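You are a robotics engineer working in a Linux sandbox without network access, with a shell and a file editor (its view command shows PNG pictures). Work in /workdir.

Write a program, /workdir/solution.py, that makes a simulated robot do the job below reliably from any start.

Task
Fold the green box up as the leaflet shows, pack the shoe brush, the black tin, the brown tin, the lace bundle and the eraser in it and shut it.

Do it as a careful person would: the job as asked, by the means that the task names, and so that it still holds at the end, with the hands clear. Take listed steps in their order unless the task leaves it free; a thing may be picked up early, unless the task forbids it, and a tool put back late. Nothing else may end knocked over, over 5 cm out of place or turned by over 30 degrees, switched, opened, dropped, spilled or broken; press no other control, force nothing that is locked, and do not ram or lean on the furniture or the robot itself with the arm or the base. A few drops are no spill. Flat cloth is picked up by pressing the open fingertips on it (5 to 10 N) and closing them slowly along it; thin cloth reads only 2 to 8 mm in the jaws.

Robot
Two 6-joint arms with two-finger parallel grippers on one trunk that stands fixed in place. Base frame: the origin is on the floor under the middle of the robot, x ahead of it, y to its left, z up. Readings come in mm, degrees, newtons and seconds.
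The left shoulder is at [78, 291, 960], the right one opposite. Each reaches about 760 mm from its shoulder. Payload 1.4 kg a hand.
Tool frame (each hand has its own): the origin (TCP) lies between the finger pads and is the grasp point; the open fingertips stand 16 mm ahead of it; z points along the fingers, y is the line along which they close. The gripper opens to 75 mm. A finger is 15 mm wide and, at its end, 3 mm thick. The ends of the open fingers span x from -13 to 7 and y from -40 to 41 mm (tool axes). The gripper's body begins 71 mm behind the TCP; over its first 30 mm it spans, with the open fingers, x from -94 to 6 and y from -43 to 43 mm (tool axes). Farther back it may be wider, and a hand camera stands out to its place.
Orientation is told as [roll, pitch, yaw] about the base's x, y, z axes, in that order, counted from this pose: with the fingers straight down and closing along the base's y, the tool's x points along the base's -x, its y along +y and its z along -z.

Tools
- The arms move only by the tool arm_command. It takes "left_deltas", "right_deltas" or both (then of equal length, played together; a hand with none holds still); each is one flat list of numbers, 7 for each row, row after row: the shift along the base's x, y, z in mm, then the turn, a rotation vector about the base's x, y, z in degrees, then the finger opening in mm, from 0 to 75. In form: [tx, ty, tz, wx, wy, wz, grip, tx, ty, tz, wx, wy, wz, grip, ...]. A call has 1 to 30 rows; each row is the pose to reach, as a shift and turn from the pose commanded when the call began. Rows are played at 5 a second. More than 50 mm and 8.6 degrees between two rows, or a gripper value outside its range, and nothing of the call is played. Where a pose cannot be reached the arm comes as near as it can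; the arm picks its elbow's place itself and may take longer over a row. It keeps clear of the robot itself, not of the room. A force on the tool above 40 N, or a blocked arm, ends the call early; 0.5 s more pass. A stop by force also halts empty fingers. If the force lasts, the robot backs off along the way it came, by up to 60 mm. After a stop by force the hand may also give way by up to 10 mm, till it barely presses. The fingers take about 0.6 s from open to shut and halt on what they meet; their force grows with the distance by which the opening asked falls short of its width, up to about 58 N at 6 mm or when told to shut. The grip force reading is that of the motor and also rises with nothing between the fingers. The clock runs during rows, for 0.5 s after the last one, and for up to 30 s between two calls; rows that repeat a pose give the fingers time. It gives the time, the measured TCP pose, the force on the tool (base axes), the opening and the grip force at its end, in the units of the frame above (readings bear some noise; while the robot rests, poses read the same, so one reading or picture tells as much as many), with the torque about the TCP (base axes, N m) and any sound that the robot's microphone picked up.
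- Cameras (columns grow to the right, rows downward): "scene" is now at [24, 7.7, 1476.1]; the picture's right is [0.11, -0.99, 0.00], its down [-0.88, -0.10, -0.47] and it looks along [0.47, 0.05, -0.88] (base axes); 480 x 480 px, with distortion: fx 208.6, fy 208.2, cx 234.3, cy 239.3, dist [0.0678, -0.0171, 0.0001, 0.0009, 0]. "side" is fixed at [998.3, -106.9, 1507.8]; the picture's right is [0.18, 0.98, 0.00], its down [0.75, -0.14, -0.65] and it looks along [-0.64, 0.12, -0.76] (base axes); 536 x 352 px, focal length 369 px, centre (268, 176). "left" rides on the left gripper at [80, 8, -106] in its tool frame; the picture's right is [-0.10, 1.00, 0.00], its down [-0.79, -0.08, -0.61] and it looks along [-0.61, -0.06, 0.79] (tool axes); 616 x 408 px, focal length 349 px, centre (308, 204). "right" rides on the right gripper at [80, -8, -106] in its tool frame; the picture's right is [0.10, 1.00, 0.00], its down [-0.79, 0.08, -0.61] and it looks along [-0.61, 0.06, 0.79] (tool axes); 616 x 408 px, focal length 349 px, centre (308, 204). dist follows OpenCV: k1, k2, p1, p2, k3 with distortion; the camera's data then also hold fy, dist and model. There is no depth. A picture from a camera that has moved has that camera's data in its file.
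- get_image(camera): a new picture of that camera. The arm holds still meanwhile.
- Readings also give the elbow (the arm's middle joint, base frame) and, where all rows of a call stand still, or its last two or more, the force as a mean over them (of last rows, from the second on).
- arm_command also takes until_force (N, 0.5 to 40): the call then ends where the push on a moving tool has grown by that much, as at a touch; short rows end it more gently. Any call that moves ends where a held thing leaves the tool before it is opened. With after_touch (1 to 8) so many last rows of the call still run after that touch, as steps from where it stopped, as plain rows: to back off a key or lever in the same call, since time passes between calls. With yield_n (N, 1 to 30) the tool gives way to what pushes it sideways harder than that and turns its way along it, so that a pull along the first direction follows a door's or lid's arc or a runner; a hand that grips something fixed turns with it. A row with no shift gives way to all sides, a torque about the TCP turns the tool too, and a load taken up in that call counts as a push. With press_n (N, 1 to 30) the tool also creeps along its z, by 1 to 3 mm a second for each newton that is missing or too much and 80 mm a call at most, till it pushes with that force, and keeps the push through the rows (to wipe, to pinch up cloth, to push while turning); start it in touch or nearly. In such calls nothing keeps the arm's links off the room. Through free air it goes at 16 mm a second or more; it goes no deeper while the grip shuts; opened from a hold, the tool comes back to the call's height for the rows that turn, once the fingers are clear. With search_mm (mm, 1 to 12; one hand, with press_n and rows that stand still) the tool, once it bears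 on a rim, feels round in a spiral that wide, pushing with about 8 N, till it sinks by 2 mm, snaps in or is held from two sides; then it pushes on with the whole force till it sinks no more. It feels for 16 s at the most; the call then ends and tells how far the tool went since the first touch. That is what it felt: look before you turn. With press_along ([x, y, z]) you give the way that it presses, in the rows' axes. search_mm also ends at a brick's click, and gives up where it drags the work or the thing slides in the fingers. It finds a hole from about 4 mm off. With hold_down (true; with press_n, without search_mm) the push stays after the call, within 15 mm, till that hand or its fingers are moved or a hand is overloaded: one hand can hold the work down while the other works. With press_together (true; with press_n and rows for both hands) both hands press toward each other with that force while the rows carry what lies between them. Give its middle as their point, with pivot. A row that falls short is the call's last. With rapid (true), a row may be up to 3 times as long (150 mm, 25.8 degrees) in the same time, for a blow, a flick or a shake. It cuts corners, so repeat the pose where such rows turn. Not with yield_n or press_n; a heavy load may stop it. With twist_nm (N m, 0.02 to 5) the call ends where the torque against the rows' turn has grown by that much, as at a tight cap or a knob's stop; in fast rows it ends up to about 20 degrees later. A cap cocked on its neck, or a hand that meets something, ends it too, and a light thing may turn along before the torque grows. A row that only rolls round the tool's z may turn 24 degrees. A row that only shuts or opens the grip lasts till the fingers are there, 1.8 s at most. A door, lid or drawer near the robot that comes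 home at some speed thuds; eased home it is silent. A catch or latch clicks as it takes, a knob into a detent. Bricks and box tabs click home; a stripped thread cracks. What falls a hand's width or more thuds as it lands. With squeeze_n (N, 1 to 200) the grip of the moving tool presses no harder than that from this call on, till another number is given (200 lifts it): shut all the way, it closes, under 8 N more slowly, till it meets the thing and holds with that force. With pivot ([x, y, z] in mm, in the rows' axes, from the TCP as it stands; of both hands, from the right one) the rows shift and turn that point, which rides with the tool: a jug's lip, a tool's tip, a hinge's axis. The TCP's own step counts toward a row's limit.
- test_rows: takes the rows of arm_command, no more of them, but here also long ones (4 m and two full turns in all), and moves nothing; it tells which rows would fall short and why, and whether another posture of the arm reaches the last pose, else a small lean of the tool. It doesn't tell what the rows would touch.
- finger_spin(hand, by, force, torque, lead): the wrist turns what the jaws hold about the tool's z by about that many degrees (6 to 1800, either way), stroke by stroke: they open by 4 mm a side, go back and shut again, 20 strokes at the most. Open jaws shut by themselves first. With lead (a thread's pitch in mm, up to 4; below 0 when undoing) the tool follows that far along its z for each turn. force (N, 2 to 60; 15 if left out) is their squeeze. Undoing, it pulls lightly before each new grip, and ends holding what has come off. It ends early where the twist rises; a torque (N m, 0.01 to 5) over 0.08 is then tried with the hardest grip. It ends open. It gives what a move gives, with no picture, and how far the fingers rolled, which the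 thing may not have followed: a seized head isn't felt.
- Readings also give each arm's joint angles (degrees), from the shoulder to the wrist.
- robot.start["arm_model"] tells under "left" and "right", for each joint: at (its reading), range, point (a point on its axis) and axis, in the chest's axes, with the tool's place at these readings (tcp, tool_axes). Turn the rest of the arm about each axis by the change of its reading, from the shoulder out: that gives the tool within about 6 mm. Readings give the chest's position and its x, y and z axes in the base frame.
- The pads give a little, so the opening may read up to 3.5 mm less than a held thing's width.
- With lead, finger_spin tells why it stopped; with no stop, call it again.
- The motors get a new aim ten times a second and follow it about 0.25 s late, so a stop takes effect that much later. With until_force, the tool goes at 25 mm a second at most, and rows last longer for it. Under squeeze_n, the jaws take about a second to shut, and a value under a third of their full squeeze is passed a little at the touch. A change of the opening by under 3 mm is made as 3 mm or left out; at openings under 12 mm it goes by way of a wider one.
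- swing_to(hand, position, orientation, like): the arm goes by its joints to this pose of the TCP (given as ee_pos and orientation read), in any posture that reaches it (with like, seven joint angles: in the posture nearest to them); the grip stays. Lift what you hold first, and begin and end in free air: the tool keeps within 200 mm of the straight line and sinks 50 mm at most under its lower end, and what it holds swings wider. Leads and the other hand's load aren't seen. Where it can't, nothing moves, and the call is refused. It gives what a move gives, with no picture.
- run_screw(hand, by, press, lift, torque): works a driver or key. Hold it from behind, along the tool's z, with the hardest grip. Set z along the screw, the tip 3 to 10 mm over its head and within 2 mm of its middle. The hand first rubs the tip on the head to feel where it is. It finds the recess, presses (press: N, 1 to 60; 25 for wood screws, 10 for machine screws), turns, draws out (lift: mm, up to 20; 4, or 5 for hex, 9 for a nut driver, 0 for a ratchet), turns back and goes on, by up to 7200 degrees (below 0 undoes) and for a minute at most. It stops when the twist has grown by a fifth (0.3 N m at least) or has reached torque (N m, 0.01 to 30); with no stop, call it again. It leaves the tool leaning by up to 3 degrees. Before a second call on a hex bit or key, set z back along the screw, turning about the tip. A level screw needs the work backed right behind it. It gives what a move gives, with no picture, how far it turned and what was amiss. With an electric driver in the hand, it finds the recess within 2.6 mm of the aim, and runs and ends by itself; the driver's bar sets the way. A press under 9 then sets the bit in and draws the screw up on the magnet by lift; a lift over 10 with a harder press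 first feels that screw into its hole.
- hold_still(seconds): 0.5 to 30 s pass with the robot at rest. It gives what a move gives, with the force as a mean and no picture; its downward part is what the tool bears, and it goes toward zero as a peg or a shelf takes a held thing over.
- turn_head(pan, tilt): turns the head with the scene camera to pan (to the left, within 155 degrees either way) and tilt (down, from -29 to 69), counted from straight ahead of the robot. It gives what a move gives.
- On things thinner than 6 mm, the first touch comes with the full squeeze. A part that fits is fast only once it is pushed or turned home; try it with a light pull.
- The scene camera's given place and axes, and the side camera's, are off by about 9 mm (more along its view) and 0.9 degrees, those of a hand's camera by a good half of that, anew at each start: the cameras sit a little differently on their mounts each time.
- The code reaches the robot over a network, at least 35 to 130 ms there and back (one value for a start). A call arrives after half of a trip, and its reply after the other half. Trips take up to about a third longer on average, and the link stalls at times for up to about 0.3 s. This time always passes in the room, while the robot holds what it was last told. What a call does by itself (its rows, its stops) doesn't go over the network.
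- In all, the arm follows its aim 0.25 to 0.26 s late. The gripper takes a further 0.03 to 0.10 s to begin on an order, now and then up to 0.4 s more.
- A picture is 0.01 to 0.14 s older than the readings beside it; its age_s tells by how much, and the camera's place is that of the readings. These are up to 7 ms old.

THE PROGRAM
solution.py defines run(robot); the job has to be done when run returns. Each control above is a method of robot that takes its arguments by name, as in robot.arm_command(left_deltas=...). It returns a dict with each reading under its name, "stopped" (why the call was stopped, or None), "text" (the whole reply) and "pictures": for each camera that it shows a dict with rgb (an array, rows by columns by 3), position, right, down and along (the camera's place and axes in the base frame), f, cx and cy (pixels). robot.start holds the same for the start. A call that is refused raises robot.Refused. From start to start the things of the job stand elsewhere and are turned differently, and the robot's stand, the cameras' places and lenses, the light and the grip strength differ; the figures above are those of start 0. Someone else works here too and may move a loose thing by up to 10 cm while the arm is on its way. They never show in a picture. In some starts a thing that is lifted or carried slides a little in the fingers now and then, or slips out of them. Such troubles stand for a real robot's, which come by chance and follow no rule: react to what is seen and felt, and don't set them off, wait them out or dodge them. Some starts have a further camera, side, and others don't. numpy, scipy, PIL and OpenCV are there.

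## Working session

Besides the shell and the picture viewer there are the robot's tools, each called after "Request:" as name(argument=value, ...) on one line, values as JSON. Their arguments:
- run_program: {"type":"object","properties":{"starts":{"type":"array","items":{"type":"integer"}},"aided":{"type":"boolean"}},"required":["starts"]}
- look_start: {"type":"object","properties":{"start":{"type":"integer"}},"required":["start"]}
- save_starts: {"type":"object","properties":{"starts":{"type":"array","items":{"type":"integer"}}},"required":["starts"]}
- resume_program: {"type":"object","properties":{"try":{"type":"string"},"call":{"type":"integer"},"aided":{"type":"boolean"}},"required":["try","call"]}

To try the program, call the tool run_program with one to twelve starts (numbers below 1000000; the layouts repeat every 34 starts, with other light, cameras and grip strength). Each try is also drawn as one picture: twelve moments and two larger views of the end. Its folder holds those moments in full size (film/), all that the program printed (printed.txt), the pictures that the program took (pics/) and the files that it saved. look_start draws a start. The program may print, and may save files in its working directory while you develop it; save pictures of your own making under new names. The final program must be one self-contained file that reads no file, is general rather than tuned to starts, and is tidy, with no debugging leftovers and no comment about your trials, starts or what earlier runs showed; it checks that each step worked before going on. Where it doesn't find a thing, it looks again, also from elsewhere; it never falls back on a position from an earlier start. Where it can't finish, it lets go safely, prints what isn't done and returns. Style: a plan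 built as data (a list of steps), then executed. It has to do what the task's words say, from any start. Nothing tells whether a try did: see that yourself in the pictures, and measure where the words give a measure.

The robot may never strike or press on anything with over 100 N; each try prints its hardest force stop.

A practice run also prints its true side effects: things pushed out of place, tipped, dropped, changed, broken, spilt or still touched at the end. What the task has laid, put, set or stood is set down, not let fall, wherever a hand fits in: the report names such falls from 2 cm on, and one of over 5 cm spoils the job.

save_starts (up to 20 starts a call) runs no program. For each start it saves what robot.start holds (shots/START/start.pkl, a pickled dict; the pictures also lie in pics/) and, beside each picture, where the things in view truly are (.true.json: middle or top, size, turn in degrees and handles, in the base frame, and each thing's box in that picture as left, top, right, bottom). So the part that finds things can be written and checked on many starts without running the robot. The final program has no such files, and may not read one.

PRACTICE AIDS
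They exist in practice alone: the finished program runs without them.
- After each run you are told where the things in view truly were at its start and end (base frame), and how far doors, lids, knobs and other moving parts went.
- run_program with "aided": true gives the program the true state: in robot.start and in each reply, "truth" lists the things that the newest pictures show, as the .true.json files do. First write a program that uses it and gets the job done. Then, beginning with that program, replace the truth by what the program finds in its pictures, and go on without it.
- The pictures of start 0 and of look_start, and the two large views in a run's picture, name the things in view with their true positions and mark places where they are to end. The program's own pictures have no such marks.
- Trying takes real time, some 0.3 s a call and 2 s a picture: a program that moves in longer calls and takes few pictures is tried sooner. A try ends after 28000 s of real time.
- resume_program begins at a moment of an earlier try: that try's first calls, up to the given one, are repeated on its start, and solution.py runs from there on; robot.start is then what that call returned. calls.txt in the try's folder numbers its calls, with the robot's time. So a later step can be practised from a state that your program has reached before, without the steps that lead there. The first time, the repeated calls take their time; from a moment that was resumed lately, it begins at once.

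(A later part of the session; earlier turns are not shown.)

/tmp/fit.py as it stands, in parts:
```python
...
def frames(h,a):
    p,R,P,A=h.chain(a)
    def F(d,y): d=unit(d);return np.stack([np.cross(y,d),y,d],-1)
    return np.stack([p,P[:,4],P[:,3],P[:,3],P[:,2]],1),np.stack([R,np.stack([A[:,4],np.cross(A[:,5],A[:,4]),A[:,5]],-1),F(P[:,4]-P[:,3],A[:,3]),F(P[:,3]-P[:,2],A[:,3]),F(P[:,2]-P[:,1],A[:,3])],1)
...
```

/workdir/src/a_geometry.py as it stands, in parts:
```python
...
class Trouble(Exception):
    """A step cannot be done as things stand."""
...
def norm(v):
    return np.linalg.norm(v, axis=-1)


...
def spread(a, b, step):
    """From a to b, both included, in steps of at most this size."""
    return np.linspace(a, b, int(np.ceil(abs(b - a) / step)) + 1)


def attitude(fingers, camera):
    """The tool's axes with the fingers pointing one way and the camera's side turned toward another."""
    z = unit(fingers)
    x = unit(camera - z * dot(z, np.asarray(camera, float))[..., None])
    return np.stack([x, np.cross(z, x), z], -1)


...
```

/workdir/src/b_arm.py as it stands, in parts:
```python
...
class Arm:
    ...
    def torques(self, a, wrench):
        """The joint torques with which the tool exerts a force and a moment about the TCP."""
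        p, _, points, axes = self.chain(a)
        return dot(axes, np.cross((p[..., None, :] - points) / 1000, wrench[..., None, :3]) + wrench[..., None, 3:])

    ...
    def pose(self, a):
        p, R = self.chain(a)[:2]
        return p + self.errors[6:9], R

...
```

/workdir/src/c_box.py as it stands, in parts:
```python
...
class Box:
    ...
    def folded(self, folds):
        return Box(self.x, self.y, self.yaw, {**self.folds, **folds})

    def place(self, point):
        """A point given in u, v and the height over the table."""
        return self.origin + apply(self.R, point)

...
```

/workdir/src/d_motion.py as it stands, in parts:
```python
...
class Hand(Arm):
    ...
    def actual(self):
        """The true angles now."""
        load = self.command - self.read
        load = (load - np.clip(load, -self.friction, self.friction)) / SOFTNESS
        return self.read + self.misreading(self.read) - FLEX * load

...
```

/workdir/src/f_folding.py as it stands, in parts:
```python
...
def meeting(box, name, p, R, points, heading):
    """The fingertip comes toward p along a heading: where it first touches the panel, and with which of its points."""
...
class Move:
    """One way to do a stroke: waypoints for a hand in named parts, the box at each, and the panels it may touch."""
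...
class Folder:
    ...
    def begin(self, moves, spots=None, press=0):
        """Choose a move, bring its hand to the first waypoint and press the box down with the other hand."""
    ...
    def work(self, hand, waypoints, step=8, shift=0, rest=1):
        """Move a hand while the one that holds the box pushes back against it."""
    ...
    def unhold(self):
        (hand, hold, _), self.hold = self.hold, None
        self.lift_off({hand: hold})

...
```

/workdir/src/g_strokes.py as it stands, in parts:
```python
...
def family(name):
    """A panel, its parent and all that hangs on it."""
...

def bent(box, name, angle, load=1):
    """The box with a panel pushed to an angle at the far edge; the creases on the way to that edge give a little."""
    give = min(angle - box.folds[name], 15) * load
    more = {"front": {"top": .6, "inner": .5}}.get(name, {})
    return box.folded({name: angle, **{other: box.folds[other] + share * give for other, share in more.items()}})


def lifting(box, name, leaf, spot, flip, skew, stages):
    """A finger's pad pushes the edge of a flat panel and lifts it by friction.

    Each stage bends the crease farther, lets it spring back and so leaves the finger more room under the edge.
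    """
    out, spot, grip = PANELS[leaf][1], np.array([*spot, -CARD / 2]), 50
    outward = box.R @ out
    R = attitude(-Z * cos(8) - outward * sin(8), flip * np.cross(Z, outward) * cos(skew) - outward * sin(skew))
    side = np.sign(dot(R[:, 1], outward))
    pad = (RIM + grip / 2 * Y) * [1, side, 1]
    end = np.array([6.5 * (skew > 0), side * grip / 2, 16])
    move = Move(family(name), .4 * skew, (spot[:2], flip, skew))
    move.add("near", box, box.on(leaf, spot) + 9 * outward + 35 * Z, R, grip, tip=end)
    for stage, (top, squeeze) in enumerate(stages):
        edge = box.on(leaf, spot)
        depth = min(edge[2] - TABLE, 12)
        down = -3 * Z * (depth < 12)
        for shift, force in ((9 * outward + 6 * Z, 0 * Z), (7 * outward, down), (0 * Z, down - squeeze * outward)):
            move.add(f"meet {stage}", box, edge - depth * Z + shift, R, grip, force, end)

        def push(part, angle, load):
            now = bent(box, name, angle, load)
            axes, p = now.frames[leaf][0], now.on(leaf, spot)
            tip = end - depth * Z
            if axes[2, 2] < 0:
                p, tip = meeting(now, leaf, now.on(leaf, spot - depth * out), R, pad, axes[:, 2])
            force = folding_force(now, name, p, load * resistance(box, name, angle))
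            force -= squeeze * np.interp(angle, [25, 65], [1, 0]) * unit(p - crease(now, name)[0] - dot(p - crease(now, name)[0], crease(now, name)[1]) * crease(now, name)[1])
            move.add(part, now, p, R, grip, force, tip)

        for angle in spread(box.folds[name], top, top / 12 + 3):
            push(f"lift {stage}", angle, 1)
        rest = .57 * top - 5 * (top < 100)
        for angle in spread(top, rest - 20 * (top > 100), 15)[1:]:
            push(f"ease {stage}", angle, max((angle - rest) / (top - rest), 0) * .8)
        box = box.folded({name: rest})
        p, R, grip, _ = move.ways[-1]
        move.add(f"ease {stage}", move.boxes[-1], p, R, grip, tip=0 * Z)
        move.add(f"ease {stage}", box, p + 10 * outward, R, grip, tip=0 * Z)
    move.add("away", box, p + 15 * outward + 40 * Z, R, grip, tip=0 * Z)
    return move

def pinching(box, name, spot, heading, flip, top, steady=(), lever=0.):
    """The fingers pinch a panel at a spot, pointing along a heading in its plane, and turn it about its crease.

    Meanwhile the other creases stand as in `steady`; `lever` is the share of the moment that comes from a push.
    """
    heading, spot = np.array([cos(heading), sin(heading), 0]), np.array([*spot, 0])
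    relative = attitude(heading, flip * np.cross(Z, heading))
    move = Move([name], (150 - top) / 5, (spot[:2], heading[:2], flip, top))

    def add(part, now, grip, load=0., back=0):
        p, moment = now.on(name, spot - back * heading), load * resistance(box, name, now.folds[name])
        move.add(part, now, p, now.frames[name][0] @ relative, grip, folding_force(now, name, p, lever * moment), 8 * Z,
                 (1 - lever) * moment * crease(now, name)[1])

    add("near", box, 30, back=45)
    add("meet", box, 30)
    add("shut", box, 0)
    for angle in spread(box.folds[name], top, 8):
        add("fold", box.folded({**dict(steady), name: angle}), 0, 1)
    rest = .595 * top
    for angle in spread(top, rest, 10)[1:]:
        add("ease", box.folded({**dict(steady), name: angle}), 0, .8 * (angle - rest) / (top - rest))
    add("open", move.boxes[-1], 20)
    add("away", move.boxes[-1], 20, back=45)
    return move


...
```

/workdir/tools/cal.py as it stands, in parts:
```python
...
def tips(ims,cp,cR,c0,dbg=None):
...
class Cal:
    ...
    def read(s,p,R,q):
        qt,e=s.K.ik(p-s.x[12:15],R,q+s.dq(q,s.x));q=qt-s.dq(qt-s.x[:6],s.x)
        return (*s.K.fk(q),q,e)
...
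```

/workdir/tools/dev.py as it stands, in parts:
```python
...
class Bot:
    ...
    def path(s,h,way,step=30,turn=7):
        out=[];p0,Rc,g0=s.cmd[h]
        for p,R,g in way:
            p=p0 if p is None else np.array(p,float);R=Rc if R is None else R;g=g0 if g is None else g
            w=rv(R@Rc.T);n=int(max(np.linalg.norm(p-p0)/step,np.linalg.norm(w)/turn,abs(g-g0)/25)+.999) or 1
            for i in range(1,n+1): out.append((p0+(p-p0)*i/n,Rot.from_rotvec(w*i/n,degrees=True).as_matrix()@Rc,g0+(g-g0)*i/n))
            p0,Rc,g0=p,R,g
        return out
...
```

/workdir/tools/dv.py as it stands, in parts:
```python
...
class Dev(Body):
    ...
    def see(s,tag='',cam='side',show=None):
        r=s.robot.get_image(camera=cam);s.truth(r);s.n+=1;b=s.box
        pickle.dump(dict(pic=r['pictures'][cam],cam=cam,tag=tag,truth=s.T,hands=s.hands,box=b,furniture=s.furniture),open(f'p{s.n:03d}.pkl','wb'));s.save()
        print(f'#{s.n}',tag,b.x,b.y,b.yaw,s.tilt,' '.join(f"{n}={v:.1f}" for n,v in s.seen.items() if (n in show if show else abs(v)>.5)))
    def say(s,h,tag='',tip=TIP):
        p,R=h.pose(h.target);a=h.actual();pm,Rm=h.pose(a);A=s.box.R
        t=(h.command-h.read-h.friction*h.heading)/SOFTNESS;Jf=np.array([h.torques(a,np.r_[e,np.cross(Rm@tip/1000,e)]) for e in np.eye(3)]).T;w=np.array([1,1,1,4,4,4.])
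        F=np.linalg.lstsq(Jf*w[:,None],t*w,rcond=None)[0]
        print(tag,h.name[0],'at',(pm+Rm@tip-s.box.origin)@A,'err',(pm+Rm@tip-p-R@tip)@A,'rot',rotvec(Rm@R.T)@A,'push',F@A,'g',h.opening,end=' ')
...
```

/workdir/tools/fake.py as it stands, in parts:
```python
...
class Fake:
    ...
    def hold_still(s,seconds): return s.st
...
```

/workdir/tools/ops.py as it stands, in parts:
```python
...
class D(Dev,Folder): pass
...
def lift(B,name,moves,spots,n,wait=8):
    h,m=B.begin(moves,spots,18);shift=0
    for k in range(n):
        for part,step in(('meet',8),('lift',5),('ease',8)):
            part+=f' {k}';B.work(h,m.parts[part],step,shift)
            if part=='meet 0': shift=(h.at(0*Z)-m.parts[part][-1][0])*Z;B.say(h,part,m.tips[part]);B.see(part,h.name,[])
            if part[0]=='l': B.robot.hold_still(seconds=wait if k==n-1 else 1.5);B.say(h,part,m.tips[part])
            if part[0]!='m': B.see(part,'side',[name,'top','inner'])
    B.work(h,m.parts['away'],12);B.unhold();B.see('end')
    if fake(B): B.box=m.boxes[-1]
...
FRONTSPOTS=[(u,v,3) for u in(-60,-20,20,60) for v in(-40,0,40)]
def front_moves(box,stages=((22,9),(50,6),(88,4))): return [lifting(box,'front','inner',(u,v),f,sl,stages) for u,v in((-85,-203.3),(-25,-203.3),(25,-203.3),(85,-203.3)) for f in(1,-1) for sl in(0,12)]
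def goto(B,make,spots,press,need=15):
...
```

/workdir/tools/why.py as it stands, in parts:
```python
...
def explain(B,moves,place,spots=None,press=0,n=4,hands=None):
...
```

```bash
cd /workdir; python3 - <<'E'
s=open('src/g_strokes.py').read()
s=s.replace("""give = min(angle - box.folds[name], 15) * load
    more = {"front": {"top": .6, "inner": .5}}""","""give = min(angle - box.folds[name], 20) * load
    more = {"front": {"top": .66, "inner": .58}}""")
s=s.replace("""        rest = .57 * top - 5 * (top < 100)
        for angle in spread(top, rest - 20 * (top > 100), 15)[1:]:""","""        rest = settled(top)
        for angle in spread(top, rest + 1 - 20 * (top > 100), top / 8 + 2)[1:]:""")
s=s.replace("rest = .595 * top","rest = settled(top)")
s=s.replace("def bent(",'''def settled(angle):
    """The angle to which a crease springs back after it was held at this one."""
    return np.interp(angle, [0, 13, 15.5, 20, 42, 64, 95, 146], [0, .5, 1.4, 4.5, 18.5, 33, 55, 86.4])


def bent(''')
open('src/g_strokes.py','w').write(s)
s=open('tools/ops.py').read()
s=s.replace("stages=((22,9),(50,6),(88,4))","stages=((11,7),(42,4),(88,3))")
s=s.replace("B.see(part,h.name,[])","print()").replace("if part[0]=='l': B.robot.hold_still(seconds=wait if k==n-1 else 1.5);B.say(h,part,m.tips[part])","""if part[0]=='l':
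                B.robot.hold_still(seconds=wait if k==n-1 else 1.5);B.say(h,part,m.tips[part])
                if norm(h.at(0*Z)-m.parts[part][-1][0])>22 and k<n-1: B.see();raise Trouble('slip')""")
open('tools/ops.py','w').write(s)
s=open('tools/dv.py').read()
s=s.replace("if (n in show if show else abs(v)>.5)","if (n in show if show is not None else abs(v)>.5)")
open('tools/dv.py','w').write(s)
E
cat > solution.py <<'E'
import sys;sys.path.insert(0,'/workdir/tools')
from ops import *
def run(robot):
    B=D(robot,12);B.see(show=[])
    lift(B,'front',front_moves(B.box),FRONTSPOTS,3)
E
```

```text
(no output)
```

Request:
resume_program(try="042_start12", call=172, aided=true)

```text
start 12: the program crashed; ended at 442 s after 12 calls; force stops 1, the hardest at 40 N; side effects: kit box is still touched; picture: runs/048_start12/film.png
truly, at the start (base frame, mm): green box middle [339.0, 81.0, 741.0], turned 39.0 degrees; shoe brush middle [586.0, -159.0, 760.0], turned -49.0 degrees; green box inside top [338.0, 82.0, 743.0], turned 39.0 degrees; black tin middle [628.0, -63.0, 759.0], turned -49.0 degrees; brown tin middle [687.0, -131.0, 759.0], turned -49.0 degrees; lace bundle middle [484.0, -194.0, 758.0], turned -49.0 degrees; eraser middle [548.0, -268.0, 759.0], turned -49.0 degrees; green box left side middle [239.0, 0.0, 741.0], turned to 0.0 degrees (shut 90.0, open 0.0); green box back wall middle [264.0, 173.0, 741.0], turned to -0.0 degrees (shut 90.0, open 0.0); green box left back ear middle [165.0, 92.0, 741.0], turned to 0.0 degrees (shut 90.0, open 0.0); green box left front ear middle [313.0, -91.0, 741.0], turned to -0.0 degrees (shut 90.0, open 0.0); green box front wall middle [413.0, -11.0, 741.0], turned to -0.0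 degrees (shut 90.0, open 0.0); green box right side middle [438.0, 161.0, 741.0], turned to 0.0 degrees (shut 90.0, open 0.0); green box right back ear middle [364.0, 253.0, 741.0], turned to 0.0 degrees (shut 90.0, open 0.0); green box lid middle [193.0, 261.0, 741.0], turned to 0.0 degrees (shut 90.0, open 0.0); green box wall top middle [432.0, -34.0, 741.0], turned to -0.0 degrees (shut 90.0, open 0.0)
truly, at the end (base frame, mm): green box middle [345.0, 109.0, 742.0], turned 47.0 degrees; shoe brush middle [586.0, -159.0, 760.0], turned -49.0 degrees; green box inside top [344.0, 110.0, 743.0], turned 47.0 degrees; black tin middle [628.0, -63.0, 759.0], turned -49.0 degrees; brown tin middle [687.0, -131.0, 759.0], turned -49.0 degrees; lace bundle middle [484.0, -194.0, 758.0], turned -49.0 degrees; eraser middle [548.0, -268.0, 759.0], turned -49.0 degrees; green box back wall middle [259.0, 190.0, 742.0], turned to 0.0 degrees (shut 90.0, open 0.0); green box inner wall middle [475.0, -12.0, 742.0], turned to -0.0 degrees (shut 90.0, open 0.0); green box left side middle [273.0, 32.0, 768.0], turned to 81.2 degrees (shut 90.0, open 0.0); green box wall top middle [453.0, 8.0, 742.0], turned to -0.0 degrees (shut 90.0, open 0.0); green box left front ear middle [359.0, -9.0, 772.0], turned to 86.1 degrees (shut 90.0, open 0.0); green box right back ear middle [331.0, 226.0, 772.0], turned to 86.2 degrees (shut 90.0, open 0.0); green box left back ear middle [187.0, 112.0, 768.0], turned to -1.1 degrees (shut 90.0, open 0.0); green box front wall middle [432.0, 28.0, 742.0], turned to 0.0 degrees (shut 90.0, open 0.0); green box right side middle [417.0, 186.0, 768.0], turned to 82.6 degrees (shut 90.0, open 0.0)
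truly, parts that move: green box left side turns from 90 (shut) to 0 (open) degrees: 0 at the start, 0 to 81.2 on the way, 81.2 at the end; green box back wall turns from 90 (shut) to 0 (open) degrees: -0 at the start, -0 to 0.1 on the way, 0 at the end; green box left back ear turns from 90 (shut) to 0 (open) degrees: 0 at the start, -1.1 to 0 on the way, -1.1 at the end; green box left front ear turns from 90 (shut) to 0 (open) degrees: -0 at the start, -0 to 86.1 on the way, 86.1 at the end; green box front wall turns from 90 (shut) to 0 (open) degrees: -0 at the start, -0 to 10.4 on the way, 0 at the end; green box right side turns from 90 (shut) to 0 (open) degrees: 0 at the start, 0 to 82.6 on the way, 82.6 at the end; green box right back ear turns from 90 (shut) to 0 (open) degrees: 0 at the start, 0 to 86.2 on the way, 86.2 at the end; green box lid turns from 90 (shut) to 0 (open) degrees: 0 at the start, 0 to 0 on the way, 0 at the end
resumed 0.0
#1  345.0 109.0 47.0 (0, 742.0) 
   plan 21.8 right (array([ -85. , -203.3]), -1, 0) (array([-20.,  40.,   3.]), np.int64(412))
meet 0 r at [ -86.6 -199.6    0.6] err [-1.6  3.7  0.6] rot [ 1.2 -0.1 -0.4] push [-0.1  6.2 -3.3] g 50.8 
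lift 0 r at [ -86.1 -193.9   35. ] err [-1.1  4.  -0.1] rot [0.7 0.4 0.1] push [ 0.1  6.5 -0.6] g 50.8 #2 lift 0 345.0 109.0 47.0 (0, 741.0) inner=7.9 top=8.7 front=10.4
#3 ease 0 345.0 109.0 47.0 (0, 741.0) inner=-0.0 top=-0.0 front=0.0
   !! ['stops so far: 1, the hardest at 40 N', 'stopped in row 4 (right hand): the force on the tool passed its limit at 40 N (the readings are from after the stop); the commanded pose is now the measured one']
Traceback (most recent call last):
  File "solution.py", line 5, in run
    lift(B,'front',front_moves(B.box),FRONTSPOTS,3)
    ~~~~^^^^^^^^^^^^^^^^^^^^^^^^^^^^^^^^^^^^^^^^^^^
  File "/workdir/tools/ops.py", line 8, in lift
    part+=f' {k}';B.work(h,m.parts[part],step,shift)
                  ~~~~~~^^^^^^^^^^^^^^^^^^^^^^^^^^^^
  File "/workdir/src/f_folding.py", line 261, in work
    self.play(tracks)
    ~~~~~~~~~^^^^^^^^
  File "/workdir/tools/dv.py", line 27, in play
    try: Body.play(s,*a,**k)
         ~~~~~~~~~^^^^^^^^^^
  File "/workdir/src/d_motion.py", line 126, in play
    raise Trouble(f"a move was cut short: {self.reply['stopped'] or short[0]}")
dv.Trouble: a move was cut short: stopped in row 4 (right hand): the force on the tool passed its limit at 40 N (the readings are from after the stop); the commanded pose is now the measured one
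```

```bash
cd /workdir; tail -5 runs/048_start12/calls.txt | cut -c1-300; ls runs/048_start12; cat > /tmp/m.py <<'E'
import sys;sys.path.insert(0,'/workdir/tools')
from ops import *
b=Box(345,109,47,{'left':82,'right':82,'left front ear':86,'right front ear':86,'right back ear':86})
m=lifting(b,'front','inner',(-85,-203.3),-1,0,((11,7),(42,4),(88,3)));tip=m.tips['meet 0']
for k in('ease 0','meet 1','lift 1'):
    for p,R,g,w in m.parts[k]: print(k,(p+R@tip-b.origin)@b.R,w[:3]@b.R,w[3:]@b.R)
E
python3 /tmp/m.py
```

```text
180 437.4 s hold_still
181 437.5 s get_image
182 440.3 s arm_command
183 440.4 s get_image
184 441.7 s arm_command
calls.txt
film
film.png
p001.pkl
p002.pkl
p003.pkl
pics
printed.txt
solution.py
ease 0 [ -85.  -201.7   20.4] [-0.   7.  -0.5] [0.1 0.  0. ]
ease 0 [ -85.  -202.9   10.8] [ 0.   7.  -0.4] [ 0.1 -0.   0. ]
ease 0 [ -85.  -203.3    2.9] [-0.   7.  -0.1] [0.1 0.  0. ]
ease 0 [ -85.  -203.3    2.9] [0. 0. 0.] [0. 0. 0.]
ease 0 [ -85.  -213.3    2.9] [0. 0. 0.] [0. 0. 0.]
meet 1 [ -85.  -212.3    6. ] [0. 0. 0.] [0. 0. 0.]
meet 1 [ -85.  -210.3    0. ] [ 0.  0. -3.] [0.1 0.  0. ]
meet 1 [ -85.  -203.3    0. ] [ 0.  4. -3.] [0.1 0.  0. ]
lift 1 [ -85.  -203.2    0. ] [-0.  4.  0.] [ 0.1  0.  -0. ]
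lift 1 [ -85.  -201.6   18.6] [-0.   4.1  0.3] [ 0.1  0.  -0. ]
lift 1 [ -85.  -196.6   36.6] [-0.   4.4  0.5] [ 0.1  0.  -0. ]
lift 1 [ -85.  -188.2   53.2] [-0.   4.9  0.6] [ 0.1  0.  -0. ]
lift 1 [ -85.  -180.4   64.7] [0.  5.1 0.2] [ 0.1 -0.   0. ]
lift 1 [ -85.  -173.3   73.6] [-0.   4.7  0.1] [ 0.1 -0.   0. ]
lift 1 [ -85.  -165.3   81.7] [0.  4.3 0.1] [ 0.1 -0.   0. ]
lift 1 [ -85.  -156.6   88.9] [-0.   4.   0.1] [ 0.1 -0.   0. ]
```

```bash
cd /workdir; cat > solution.py <<'E'
import sys;sys.path.insert(0,'/workdir/tools')
from ops import *
def run(robot):
    B=D(robot,12);h=B.right;print(robot.start['right_force'],robot.start['left_force'],robot.start['right_joint angles'],h.command-h.read)
    b=Box(345,109,47,{'left':82,'right':82,'left front ear':86,'right front ear':86,'right back ear':86})
    m=lifting(b,'front','inner',(-85,-203.3),-1,0,((11,7),(42,4),(88,3)));tip=m.tips['meet 0']
    for w in m.parts['meet 1']:
        B.work(h,[w],8);B.say(h,'',tip);print(B.reply['right_force'],B.reply['right_ft_torque'],B.reply['left_force'],h.command-h.read)
E
```

```text
(no output)
```

Request:
resume_program(try="048_start12", call=182, aided=true)

```text
start 12: the program crashed; ended at 442 s after 2 calls; force stops 1, the hardest at 40 N; side effects: kit box is still touched; picture: runs/049_start12/film.png
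truly, at the start (base frame, mm): green box middle [339.0, 81.0, 741.0], turned 39.0 degrees; shoe brush middle [586.0, -159.0, 760.0], turned -49.0 degrees; green box inside top [338.0, 82.0, 743.0], turned 39.0 degrees; black tin middle [628.0, -63.0, 759.0], turned -49.0 degrees; brown tin middle [687.0, -131.0, 759.0], turned -49.0 degrees; lace bundle middle [484.0, -194.0, 758.0], turned -49.0 degrees; eraser middle [548.0, -268.0, 759.0], turned -49.0 degrees; green box left side middle [239.0, 0.0, 741.0], turned to 0.0 degrees (shut 90.0, open 0.0); green box back wall middle [264.0, 173.0, 741.0], turned to -0.0 degrees (shut 90.0, open 0.0); green box left back ear middle [165.0, 92.0, 741.0], turned to 0.0 degrees (shut 90.0, open 0.0); green box left front ear middle [313.0, -91.0, 741.0], turned to -0.0 degrees (shut 90.0, open 0.0); green box front wall middle [413.0, -11.0, 741.0], turned to -0.0 degrees (shut 90.0, open 0.0); green box right side middle [438.0, 161.0, 741.0], turned to 0.0 degrees (shut 90.0, open 0.0); green box right back ear middle [364.0, 253.0, 741.0], turned to 0.0 degrees (shut 90.0, open 0.0); green box lid middle [193.0, 261.0, 741.0], turned to 0.0 degrees (shut 90.0, open 0.0); green box wall top middle [432.0, -34.0, 741.0], turned to -0.0 degrees (shut 90.0, open 0.0)
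truly, at the end (base frame, mm): green box middle [345.0, 109.0, 741.0], turned 47.0 degrees; shoe brush middle [586.0, -159.0, 760.0], turned -49.0 degrees; green box inside top [344.0, 110.0, 743.0], turned 47.0 degrees; black tin middle [628.0, -63.0, 759.0], turned -49.0 degrees; brown tin middle [687.0, -131.0, 759.0], turned -49.0 degrees; lace bundle middle [484.0, -194.0, 758.0], turned -49.0 degrees; eraser middle [548.0, -268.0, 759.0], turned -49.0 degrees; green box back wall middle [259.0, 189.0, 741.0], turned to 0.0 degrees (shut 90.0, open 0.0); green box inner wall middle [475.0, -13.0, 742.0], turned to -0.0 degrees (shut 90.0, open 0.0); green box wall top middle [453.0, 7.0, 742.0], turned to -0.0 degrees (shut 90.0, open 0.0); green box left side middle [273.0, 31.0, 768.0], turned to 81.2 degrees (shut 90.0, open 0.0); green box left front ear middle [359.0, -9.0, 772.0], turned to 86.1 degrees (shut 90.0, open 0.0); green box right back ear middle [331.0, 226.0, 772.0], turned to 86.2 degrees (shut 90.0, open 0.0); green box front wall middle [432.0, 28.0, 742.0], turned to 0.0 degrees (shut 90.0, open 0.0); green box left back ear middle [187.0, 111.0, 768.0], turned to -1.1 degrees (shut 90.0, open 0.0); green box right side middle [417.0, 185.0, 768.0], turned to 82.6 degrees (shut 90.0, open 0.0)
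truly, parts that move: green box left side turns from 90 (shut) to 0 (open) degrees: 0 at the start, 0 to 81.2 on the way, 81.2 at the end; green box back wall turns from 90 (shut) to 0 (open) degrees: -0 at the start, -0 to 0.1 on the way, 0 at the end; green box left back ear turns from 90 (shut) to 0 (open) degrees: 0 at the start, -1.1 to 0 on the way, -1.1 at the end; green box left front ear turns from 90 (shut) to 0 (open) degrees: -0 at the start, -0 to 86.1 on the way, 86.1 at the end; green box front wall turns from 90 (shut) to 0 (open) degrees: -0 at the start, -0 to 10.4 on the way, 0 at the end; green box right side turns from 90 (shut) to 0 (open) degrees: 0 at the start, 0 to 82.6 on the way, 82.6 at the end; green box right back ear turns from 90 (shut) to 0 (open) degrees: 0 at the start, 0 to 86.2 on the way, 86.2 at the end; green box lid turns from 90 (shut) to 0 (open) degrees: 0 at the start, 0 to 0 on the way, 0 at the end
resumed 0.7
[-1.0, 0.0, -1.0] [0.8, 0.9, 19.7] [29.7, 57.9, 0.0, 68.7, 55.8, 83.0, -15.8] [-0.1  0.7 -0.9  0.8 -0.1 -0.4]
 r at [ -85.9 -211.9    6.4] err [-0.9  0.4  0.4] rot [ 0.4  0.2 -0.1] push [ 0.1 -0.2 -0.2] g 50.2 [0.2, 0.0, -0.3] [0.0, 0.0, -0.01] [1.4, -0.2, 18.9] [ 0.1 -0.5 -0.1  0.1 -0.1 -0.1]
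   !! ['stops so far: 1, the hardest at 40 N', 'stopped in row 2 (right hand): the force on the tool passed its limit at 40 N (the readings are from after the stop); the commanded pose is now the measured one']
Traceback (most recent call last):
  File "solution.py", line 8, in run
    B.work(h,[w],8);B.say(h,'',tip);print(B.reply['right_force'],B.reply['right_ft_torque'],B.reply['left_force'],h.command-h.read)
    ~~~~~~^^^^^^^^^
  File "/workdir/src/f_folding.py", line 261, in work
    self.play(tracks)
    ~~~~~~~~~^^^^^^^^
  File "/workdir/tools/dv.py", line 27, in play
    try: Body.play(s,*a,**k)
         ~~~~~~~~~^^^^^^^^^^
  File "/workdir/src/d_motion.py", line 126, in play
    raise Trouble(f"a move was cut short: {self.reply['stopped'] or short[0]}")
dv.Trouble: a move was cut short: stopped in row 2 (right hand): the force on the tool passed its limit at 40 N (the readings are from after the stop); the commanded pose is now the measured one
```

```bash
cd /workdir; cat > solution.py <<'E'
import sys;sys.path.insert(0,'/workdir/tools')
from ops import *
def run(robot):
    B=D(robot,12);h=B.right;b=B.box;V=b.R[:,1];out=-V;g=40
    for lean,skew in((8,0),(0,0),(-5,0),(16,0),(8,-8),(3,8)):
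        R=attitude(-Z*cos(lean)-out*sin(lean),-np.cross(Z,out)*cos(skew)-out*sin(skew));side=np.sign(dot(R[:,1],out));tip=np.array([0,side*g/2,16])
        p=b.place((-85,-203.3,0));W=lambda q,f=0*Z:way(q,R,g,f,tip)
        try:
            B.work(h,[W(p+9*out+25*Z),W(p+9*out+6*Z)],10);B.work(h,[W(p+7*out+Z),W(p+6*out,-1.5*Z),W(p+6*out,-3*Z),W(p,-3*Z+8*V),W(p,5.5*V)],3)
            p0=h.at(tip);last=None
            for dz in range(8,75,4):
                a=dz/3.4;now=bent(Box(b.x,b.y,b.yaw),'front',a);q=now.on('inner',(-85,-203.3,-1.5))
                B.work(h,[W(q,5.5*V+.015*dz*Z)],3,rest=0)
                e=(h.at(tip)-p0-(q-p))@b.R
                if e[1]>9: break
                t=(h.command-h.read-h.friction*h.heading)/SOFTNESS;A=h.actual();Rm=h.pose(A)[1];Jf=np.array([h.torques(A,np.r_[k,np.cross(Rm@tip/1000,k)]) for k in np.eye(3)]).T;w=np.array([1,1,1,4,4,4.])
                last=(h.at(tip)[2]-TABLE,np.linalg.lstsq(Jf*w[:,None],t*w,rcond=None)[0]@b.R)
            print(lean,skew,'start',(p0-b.origin)@b.R,'last',last)
            B.work(h,[W(q+15*out+10*Z)],10)
        except Trouble as e: print(lean,e)
    B.see()
E
```

```text
(no output)
```

Request:
resume_program(try="048_start12", call=182, aided=true)

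```text
start 12: the program ran to its end; ended at 544 s after 85 calls; force stops 0; side effects: kit box is still touched; picture: runs/050_start12/film.png
truly, at the start (base frame, mm): green box middle [339.0, 81.0, 741.0], turned 39.0 degrees; shoe brush middle [586.0, -159.0, 760.0], turned -49.0 degrees; green box inside top [338.0, 82.0, 743.0], turned 39.0 degrees; black tin middle [628.0, -63.0, 759.0], turned -49.0 degrees; brown tin middle [687.0, -131.0, 759.0], turned -49.0 degrees; lace bundle middle [484.0, -194.0, 758.0], turned -49.0 degrees; eraser middle [548.0, -268.0, 759.0], turned -49.0 degrees; green box left side middle [239.0, 0.0, 741.0], turned to 0.0 degrees (shut 90.0, open 0.0); green box back wall middle [264.0, 173.0, 741.0], turned to -0.0 degrees (shut 90.0, open 0.0); green box left back ear middle [165.0, 92.0, 741.0], turned to 0.0 degrees (shut 90.0, open 0.0); green box left front ear middle [313.0, -91.0, 741.0], turned to -0.0 degrees (shut 90.0, open 0.0); green box front wall middle [413.0, -11.0, 741.0], turned to -0.0 degrees (shut 90.0, open 0.0); green box right side middle [438.0, 161.0, 741.0], turned to 0.0 degrees (shut 90.0, open 0.0); green box right back ear middle [364.0, 253.0, 741.0], turned to 0.0 degrees (shut 90.0, open 0.0); green box lid middle [193.0, 261.0, 741.0], turned to 0.0 degrees (shut 90.0, open 0.0); green box wall top middle [432.0, -34.0, 741.0], turned to -0.0 degrees (shut 90.0, open 0.0)
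truly, at the end (base frame, mm): green box middle [345.0, 109.0, 741.0], turned 47.0 degrees; shoe brush middle [586.0, -159.0, 760.0], turned -49.0 degrees; green box inside top [344.0, 110.0, 743.0], turned 47.0 degrees; black tin middle [628.0, -63.0, 759.0], turned -49.0 degrees; brown tin middle [687.0, -131.0, 759.0], turned -49.0 degrees; lace bundle middle [484.0, -194.0, 758.0], turned -49.0 degrees; eraser middle [548.0, -268.0, 759.0], turned -49.0 degrees; green box back wall middle [259.0, 190.0, 742.0], turned to 0.1 degrees (shut 90.0, open 0.0); green box left side middle [273.0, 32.0, 768.0], turned to 81.1 degrees (shut 90.0, open 0.0); green box right back ear middle [331.0, 226.0, 772.0], turned to 86.1 degrees (shut 90.0, open 0.0); green box left front ear middle [359.0, -9.0, 772.0], turned to 86.0 degrees (shut 90.0, open 0.0); green box inner wall middle [474.0, -12.0, 750.0], turned to -0.0 degrees (shut 90.0, open 0.0); green box left back ear middle [187.0, 112.0, 768.0], turned to -1.0 degrees (shut 90.0, open 0.0); green box wall top middle [453.0, 8.0, 747.0], turned to -0.3 degrees (shut 90.0, open 0.0); green box right side middle [417.0, 185.0, 768.0], turned to 82.5 degrees (shut 90.0, open 0.0); green box front wall middle [431.0, 28.0, 744.0], turned to 6.0 degrees (shut 90.0, open 0.0)
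truly, parts that move: green box left side turns from 90 (shut) to 0 (open) degrees: 0 at the start, 0 to 81.2 on the way, 81.1 at the end; green box back wall turns from 90 (shut) to 0 (open) degrees: -0 at the start, -0 to 0.1 on the way, 0.1 at the end; green box left back ear turns from 90 (shut) to 0 (open) degrees: 0 at the start, -1.1 to 0 on the way, -1 at the end; green box left front ear turns from 90 (shut) to 0 (open) degrees: -0 at the start, -0 to 86.1 on the way, 86 at the end; green box front wall turns from 90 (shut) to 0 (open) degrees: -0 at the start, -0 to 27.2 on the way, 6 at the end; green box right side turns from 90 (shut) to 0 (open) degrees: 0 at the start, 0 to 82.6 on the way, 82.5 at the end; green box right back ear turns from 90 (shut) to 0 (open) degrees: 0 at the start, 0 to 86.2 on the way, 86.1 at the end; green box lid turns from 90 (shut) to 0 (open) degrees: 0 at the start, 0 to 0 on the way, 0 at the end
resumed 0.7
8 0 start [ -86.4 -199.6    0.8] last (np.float64(38.369984837528136), array([ 0.3,  4.9, -0.4]))
0 0 start [ -88.2 -199.8    2.7] last None
-5 0 start [ -82.  -174.5    4. ] last (np.float64(63.204865544985296), array([-0.1,  0.1, -1.2]))
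16 0 start [ -85.4 -200.1    1. ] last (np.float64(25.224641941063624), array([ 0.2,  4.9, -0.9]))
8 -8 start [ -86.6 -200.8    1.1] last (np.float64(65.97469360934872), array([ 0.5,  4.8, -1.1]))
3 8 start [ -85.4 -200.3    0.7] last (np.float64(57.8933213241462), array([ 0.2,  4.8, -1.2]))
#1  345.0 109.0 47.0 (0, 741.0) left=81.1 right back ear=86.1 left front ear=86.0 left back ear=-1.0 right=82.5 front=6.0
```

```bash
cd /workdir; python3 - <<'E'
s=open('src/g_strokes.py').read()
i=s.index('def bent(');j=s.index('def lifting(')
s=s[:i]+'''def bent(box, name, angle, load, squeeze):
    """The box with a panel pushed to an angle at the far edge; the creases on the way to that edge give a little."""
    give = min(angle - box.folds[name], 20) * load
    give *= .5 + .0045 * squeeze * min(give, 15)
    more = {"front": {"top": 1, "inner": .9}}.get(name, {})
    return box.folded({name: angle, **{other: box.folds[other] + share * give for other, share in more.items()}})


'''+s[j:]
s=s.replace("now = bent(box, name, angle, load)","now = bent(box, name, angle, load, squeeze)")
s=s.replace("((9 * outward + 6 * Z, 0 * Z), (7 * outward, down), (0 * Z, down - squeeze * outward))","""((9 * outward + 6 * Z, 0 * Z), (8 * outward + 2 * Z, 0 * Z), (7 * outward, down / 3),
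                             (7 * outward, down), (0 * Z, down - squeeze * outward))""")
open('src/g_strokes.py','w').write(s)
s=open('tools/ops.py').read()
s=s.replace("stages=((11,7),(42,4),(88,3))","stages=((13.5,9.5),(42,4),(88,3))")
open('tools/ops.py','w').write(s)
E
cat > solution.py <<'E'
import sys;sys.path.insert(0,'/workdir/tools')
from ops import *
def run(robot):
    B=D(robot,12);B.see(show=[])
    lift(B,'front',front_moves(B.box),FRONTSPOTS,3)
E
```

```text
(no output)
```

Request:
resume_program(try="042_start12", call=172, aided=true)

```text
start 12: the program ran to its end; ended at 482 s after 27 calls; force stops 0; side effects: none; picture: runs/051_start12/film.png
truly, at the start (base frame, mm): green box middle [339.0, 81.0, 741.0], turned 39.0 degrees; shoe brush middle [586.0, -159.0, 760.0], turned -49.0 degrees; green box inside top [338.0, 82.0, 743.0], turned 39.0 degrees; black tin middle [628.0, -63.0, 759.0], turned -49.0 degrees; brown tin middle [687.0, -131.0, 759.0], turned -49.0 degrees; lace bundle middle [484.0, -194.0, 758.0], turned -49.0 degrees; eraser middle [548.0, -268.0, 759.0], turned -49.0 degrees; green box left side middle [239.0, 0.0, 741.0], turned to 0.0 degrees (shut 90.0, open 0.0); green box back wall middle [264.0, 173.0, 741.0], turned to -0.0 degrees (shut 90.0, open 0.0); green box left back ear middle [165.0, 92.0, 741.0], turned to 0.0 degrees (shut 90.0, open 0.0); green box left front ear middle [313.0, -91.0, 741.0], turned to -0.0 degrees (shut 90.0, open 0.0); green box front wall middle [413.0, -11.0, 741.0], turned to -0.0 degrees (shut 90.0, open 0.0); green box right side middle [438.0, 161.0, 741.0], turned to 0.0 degrees (shut 90.0, open 0.0); green box right back ear middle [364.0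, 253.0, 741.0], turned to 0.0 degrees (shut 90.0, open 0.0); green box lid middle [193.0, 261.0, 741.0], turned to 0.0 degrees (shut 90.0, open 0.0); green box wall top middle [432.0, -34.0, 741.0], turned to -0.0 degrees (shut 90.0, open 0.0)
truly, at the end (base frame, mm): green box middle [345.0, 108.0, 741.0], turned 47.0 degrees; shoe brush middle [586.0, -159.0, 760.0], turned -49.0 degrees; green box inside top [344.0, 110.0, 743.0], turned 47.0 degrees; black tin middle [628.0, -63.0, 759.0], turned -49.0 degrees; brown tin middle [687.0, -131.0, 759.0], turned -49.0 degrees; lace bundle middle [484.0, -194.0, 758.0], turned -49.0 degrees; eraser middle [548.0, -268.0, 759.0], turned -49.0 degrees; green box left side middle [273.0, 31.0, 768.0], turned to 80.7 degrees (shut 90.0, open 0.0); green box left front ear middle [358.0, -9.0, 772.0], turned to 86.3 degrees (shut 90.0, open 0.0); green box inner wall middle [451.0, 10.0, 809.0], turned to 1.2 degrees (shut 90.0, open 0.0); green box left back ear middle [187.0, 111.0, 768.0], turned to -1.1 degrees (shut 90.0, open 0.0); green box wall top middle [439.0, 21.0, 784.0], turned to 6.7 degrees (shut 90.0, open 0.0); green box back wall middle [259.0, 189.0, 741.0], turned to 0.0 degrees (shut 90.0, open 0.0); green box front wall middle [425.0, 34.0, 762.0], turned to 48.8 degrees (shut 90.0, open 0.0); green box right back ear middle [331.0, 226.0, 772.0], turned to 86.1 degrees (shut 90.0, open 0.0); green box right side middle [417.0, 185.0, 768.0], turned to 82.1 degrees (shut 90.0, open 0.0)
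truly, parts that move: green box left side turns from 90 (shut) to 0 (open) degrees: 0 at the start, 0 to 81.2 on the way, 80.7 at the end; green box back wall turns from 90 (shut) to 0 (open) degrees: -0 at the start, -0 to 0.1 on the way, 0 at the end; green box left back ear turns from 90 (shut) to 0 (open) degrees: 0 at the start, -1.1 to 0 on the way, -1.1 at the end; green box left front ear turns from 90 (shut) to 0 (open) degrees: -0 at the start, -0 to 94.9 on the way, 86.3 at the end; green box front wall turns from 90 (shut) to 0 (open) degrees: -0 at the start, -0 to 91.1 on the way, 48.8 at the end; green box right side turns from 90 (shut) to 0 (open) degrees: 0 at the start, 0 to 82.6 on the way, 82.1 at the end; green box right back ear turns from 90 (shut) to 0 (open) degrees: 0 at the start, 0 to 86.2 on the way, 86.1 at the end; green box lid turns from 90 (shut) to 0 (open) degrees: 0 at the start, 0 to 0 on the way, 0 at the end
resumed 0.0
#1  345.0 109.0 47.0 (0, 742.0) 
   plan 19.8 right (array([ -85. , -203.3]), -1, 0) (array([-60.,   0.,   3.]), np.int64(415))
meet 0 r at [ -85.7 -199.2    0.7] err [-0.7  4.1  0.7] rot [ 1.5 -0.3 -0.3] push [-0.2  8.6 -3.3] g 51.0 
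lift 0 r at [ -85.9 -183.4   52.3] err [-0.9  5.8  0.9] rot [ 0.8  0.4 -0.1] push [ 0.   8.6 -3. ] g 50.8 #2 lift 0 345.0 109.0 47.0 (0, 741.0) inner=14.3 top=18.5 front=12.8
#3 ease 0 345.0 109.0 47.0 (0, 741.0) inner=-1.5 top=3.7 front=-0.0
lift 1 r at [ -86.2 -145.2   93.9] err [-1.2  7.5  1.2] rot [1.2 0.5 0.2] push [ 0.2  2.8 -0.6] g 50.5 #4 lift 1 345.0 109.0 47.0 (0, 741.0) inner=9.6 top=16.8 front=47.2
#5 ease 1 345.0 109.0 47.0 (0, 741.0) inner=1.0 top=6.3 front=19.9
lift 2 r at [-87.4 -73.5  98.1] err [-2.4  2.9 -1.9] rot [ 0.9  0.3 -0. ] push [0.1 2.  0.4] g 50.5 #6 lift 2 345.0 109.0 47.0 (0, 741.0) inner=7.3 top=15.0 front=91.1
#7 ease 2 345.0 109.0 47.0 (0, 741.0) inner=1.2 top=6.7 front=48.8
#8 end 345.0 108.0 47.0 (0, 741.0) left=80.7 left front ear=86.3 inner=1.2 left back ear=-1.1 top=6.7 front=48.8 right back ear=86.1 right=82.1
```

```bash
cd /workdir; cat >> src/g_strokes.py <<'E'


def rolling(box, u, flip, slant):
    """The back and then the tip of one finger roll the front wall's flap over the ears; both fingers pinch it home."""
    inward, along = box.R @ Y, box.R @ X
    R = attitude(-Z * cos(slant) + along * sin(slant), flip * along)
    side, spot = np.sign(dot(R[:, 1], inward)), np.array([u, -190, -CARD / 2])
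    move = Move(family("front") + ["left front ear", "right front ear"], abs(slant) / 10, (u, flip, slant))
    rest = [box.folds[name] for name in ("front", "top", "inner")]
    shapes = np.array([rest, [90, rest[1] + 10, rest[2] + 8], [90, 45, 15], [90, 75, 15], [90, 90, 30], [90, 90, 60], [90, 90, 88]])

    def push(part, stage, load=1, off=0, up=0):
        front, top, inner = (np.interp(stage, range(len(shapes)), column) for column in shapes.T)
        now = box.folded(dict(front=front, top=top, inner=inner))
        normal, spot_now = now.frames["inner"][0][:, 2], now.on("inner", spot)
        grip = 58 if stage < 4 else dot(spot_now - box.origin, inward) + np.interp(stage, [4, 4.5], [99, 93])
        p, tip = meeting(now, "inner", spot_now, R, (RIM + grip / 2 * Y) * [1, side, 1], normal)
        force = load * normal * np.interp(stage, [0, 1, 1.3, 2, 6], [0, 2.7, 5, 7, 7.5])
        force[:2] *= np.interp(stage, [4, 4.5], [1, 0])
        move.add(part, now, p - off * inward + up * Z, R, grip, force, tip)

    push("near", 0, 0, 12, 40)
    push("push", 0, 0, 12)
    for stage in spread(0, 4, .25):
        push("push", stage)
    for stage in spread(4, 6, .25)[1:]:
        push("roll", stage)
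    now = move.boxes[-1]
    for part, grip, height in (("pinch", 0, 17), ("open", 25, 17), ("away", 25, 80)):
        move.add(part, now, box.place((u, -88, height)), R, grip)
    return move
E
cat >> tools/ops.py <<'E'
def roll_moves(box): return [rolling(box,u,f,sl) for u in(-60,-30,0,30,60) for f in(1,-1) for sl in(-20,0,20) if -f*u<50]
def sound(B): print([l for l in B.reply['text'].split('\n') if 'sound' in l or 'click' in l])
def roll(B):
    sh=['front','top','inner','left','right','left front ear','right front ear']
    h,m=B.begin(roll_moves(B.box),FRONTSPOTS,18);W=m.parts['push'];V=m.parts['roll']
    for w in(W[:6],W[6:10],W[10:14],W[14:],V[:4],V[4:]):
        B.work(h,w,5);B.say(h,'',0*Z);B.see('',show=sh)
    B.work(h,m.parts['pinch'],5,rest=4);B.say(h,'',0*Z);B.see('pinch',show=sh)
    B.work(h,m.parts['open'],rest=3);B.work(h,m.parts['away'],12);B.unhold();B.see('end',show=sh)
E
sed -i 's/for angle in spread(top, rest + 1 - 20 \* (top > 100), top \/ 8 + 2)\[1:\]:/for angle in spread(top, rest + 3.5 - 23 * (top > 100), top \/ 8 + 2)[1:]:/' src/g_strokes.py
cat > solution.py <<'E'
import sys;sys.path.insert(0,'/workdir/tools')
from ops import *
def run(robot):
    B=D(robot,12);B.see(show=[])
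    b=B.box;explain(B,roll_moves(b),(b.x,b.y,b.yaw),FRONTSPOTS,18)
    roll(B)
E
tail -1 runs/051_start12/calls.txt
cat > /tmp/m.py <<'E'
import sys;sys.path.insert(0,'/workdir/tools')
from ops import *
from fake import Fake
Dev.save=lambda s:0
B=D(Fake(12),12);b=B.box=Box(345,108,47,{'left':82,'right':82,'left front ear':86,'right front ear':86,'right back ear':86,'front':49,'top':7,'inner':1})
explain(B,roll_moves(b),(b.x,b.y,b.yaw),FRONTSPOTS,18)
m=rolling(b,-30,-1,0)
for p,R,g,w in m.ways: print((p+R@TIP-b.origin)@b.R,round(g),w[:3]@b.R)
E
python3 /tmp/m.py
```

```text
199 482.4 s get_image
r (0, -1, 20) 46  J4 holds 562 [20. 40.] room 25 twist 65 apart [38, 46, 33]
r (30, -1, 20) 45  J4 holds 562 [-20.  40.] room 29 twist 58 apart [29, 44, 27]
r (-30, -1, 20) 44  J4 holds 562 [20. 40.] room 25 twist 54 apart [35, 46, 34]
r (-60, -1, 20) 42  J4 holds 562 [-60.  40.] room 29 twist 73 apart [29, 28, 31]
[ -29.8 -209.3  109.2] 58 [0. 0. 0.]
[ -29.8 -209.3   69.2] 58 [0. 0. 0.]
[ -29.8 -197.3   69.2] 58 [0. 0. 0.]
[ -29.7 -174.5   86.5] 58 [0.  0.6 0.2]
[ -29.8 -150.6   96.1] 58 [-0.   1.3  0.1]
[ -29.8 -125.7   98.9] 58 [-0.   2.  -0.4]
[ -29.7 -105.    96.9] 58 [-0.   2.4 -1.2]
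[-29.8 -99.   94. ] 58 [ 0.   3.8 -2.6]
[-29.7 -93.5  90.3] 58 [ 0.   4.1 -3.8]
[-29.7 -88.6  85.7] 58 [ 0.   3.9 -4.9]
[-29.7 -84.4  80.5] 58 [-0.   3.5 -6.1]
[-29.7 -81.3  75.3] 58 [ 0.   2.7 -6.5]
[-29.7 -78.9  69.7] 58 [ 0.   1.8 -6.8]
[-29.8 -77.2  63.8] 58 [-0.   0.9 -7. ]
[-29.7 -76.4  57.8] 58 [ 0.   0.  -7.1]
[-29.7 -76.4  52.5] 58 [-0.  -0.9 -7.1]
[-29.7 -77.1  47.2] 58 [-0.  -1.9 -6.9]
[-29.7 -78.4  42. ] 58 [-0.  -2.8 -6.7]
[-29.7 -75.6  37. ] 49 [ 0.  -3.6 -6.3]
[-29.7 -75.2  32.8] 43 [-0.  -2.2 -5.8]
[-29.8 -75.2  28.9] 37 [ 0.   0.  -5.2]
[-29.8 -76.9  25.4] 33 [ 0.   0.  -4.5]
[-29.7 -78.8  22.4] 29 [ 0.   0.  -3.7]
[-29.8 -80.7  20.1] 25 [ 0.   0.  -2.9]
[-29.7 -82.8  18.2] 21 [ 0.   0.  -2.1]
[-29.8 -85.   16.9] 16 [ 0.   0.  -1.2]
[-29.8 -87.3  16.1] 11 [ 0.   0.  -0.3]
[-30. -88.  17.] 0 [0. 0. 0.]
[-30. -88.  17.] 25 [0. 0. 0.]
[-30. -88.  80.] 25 [0. 0. 0.]
```

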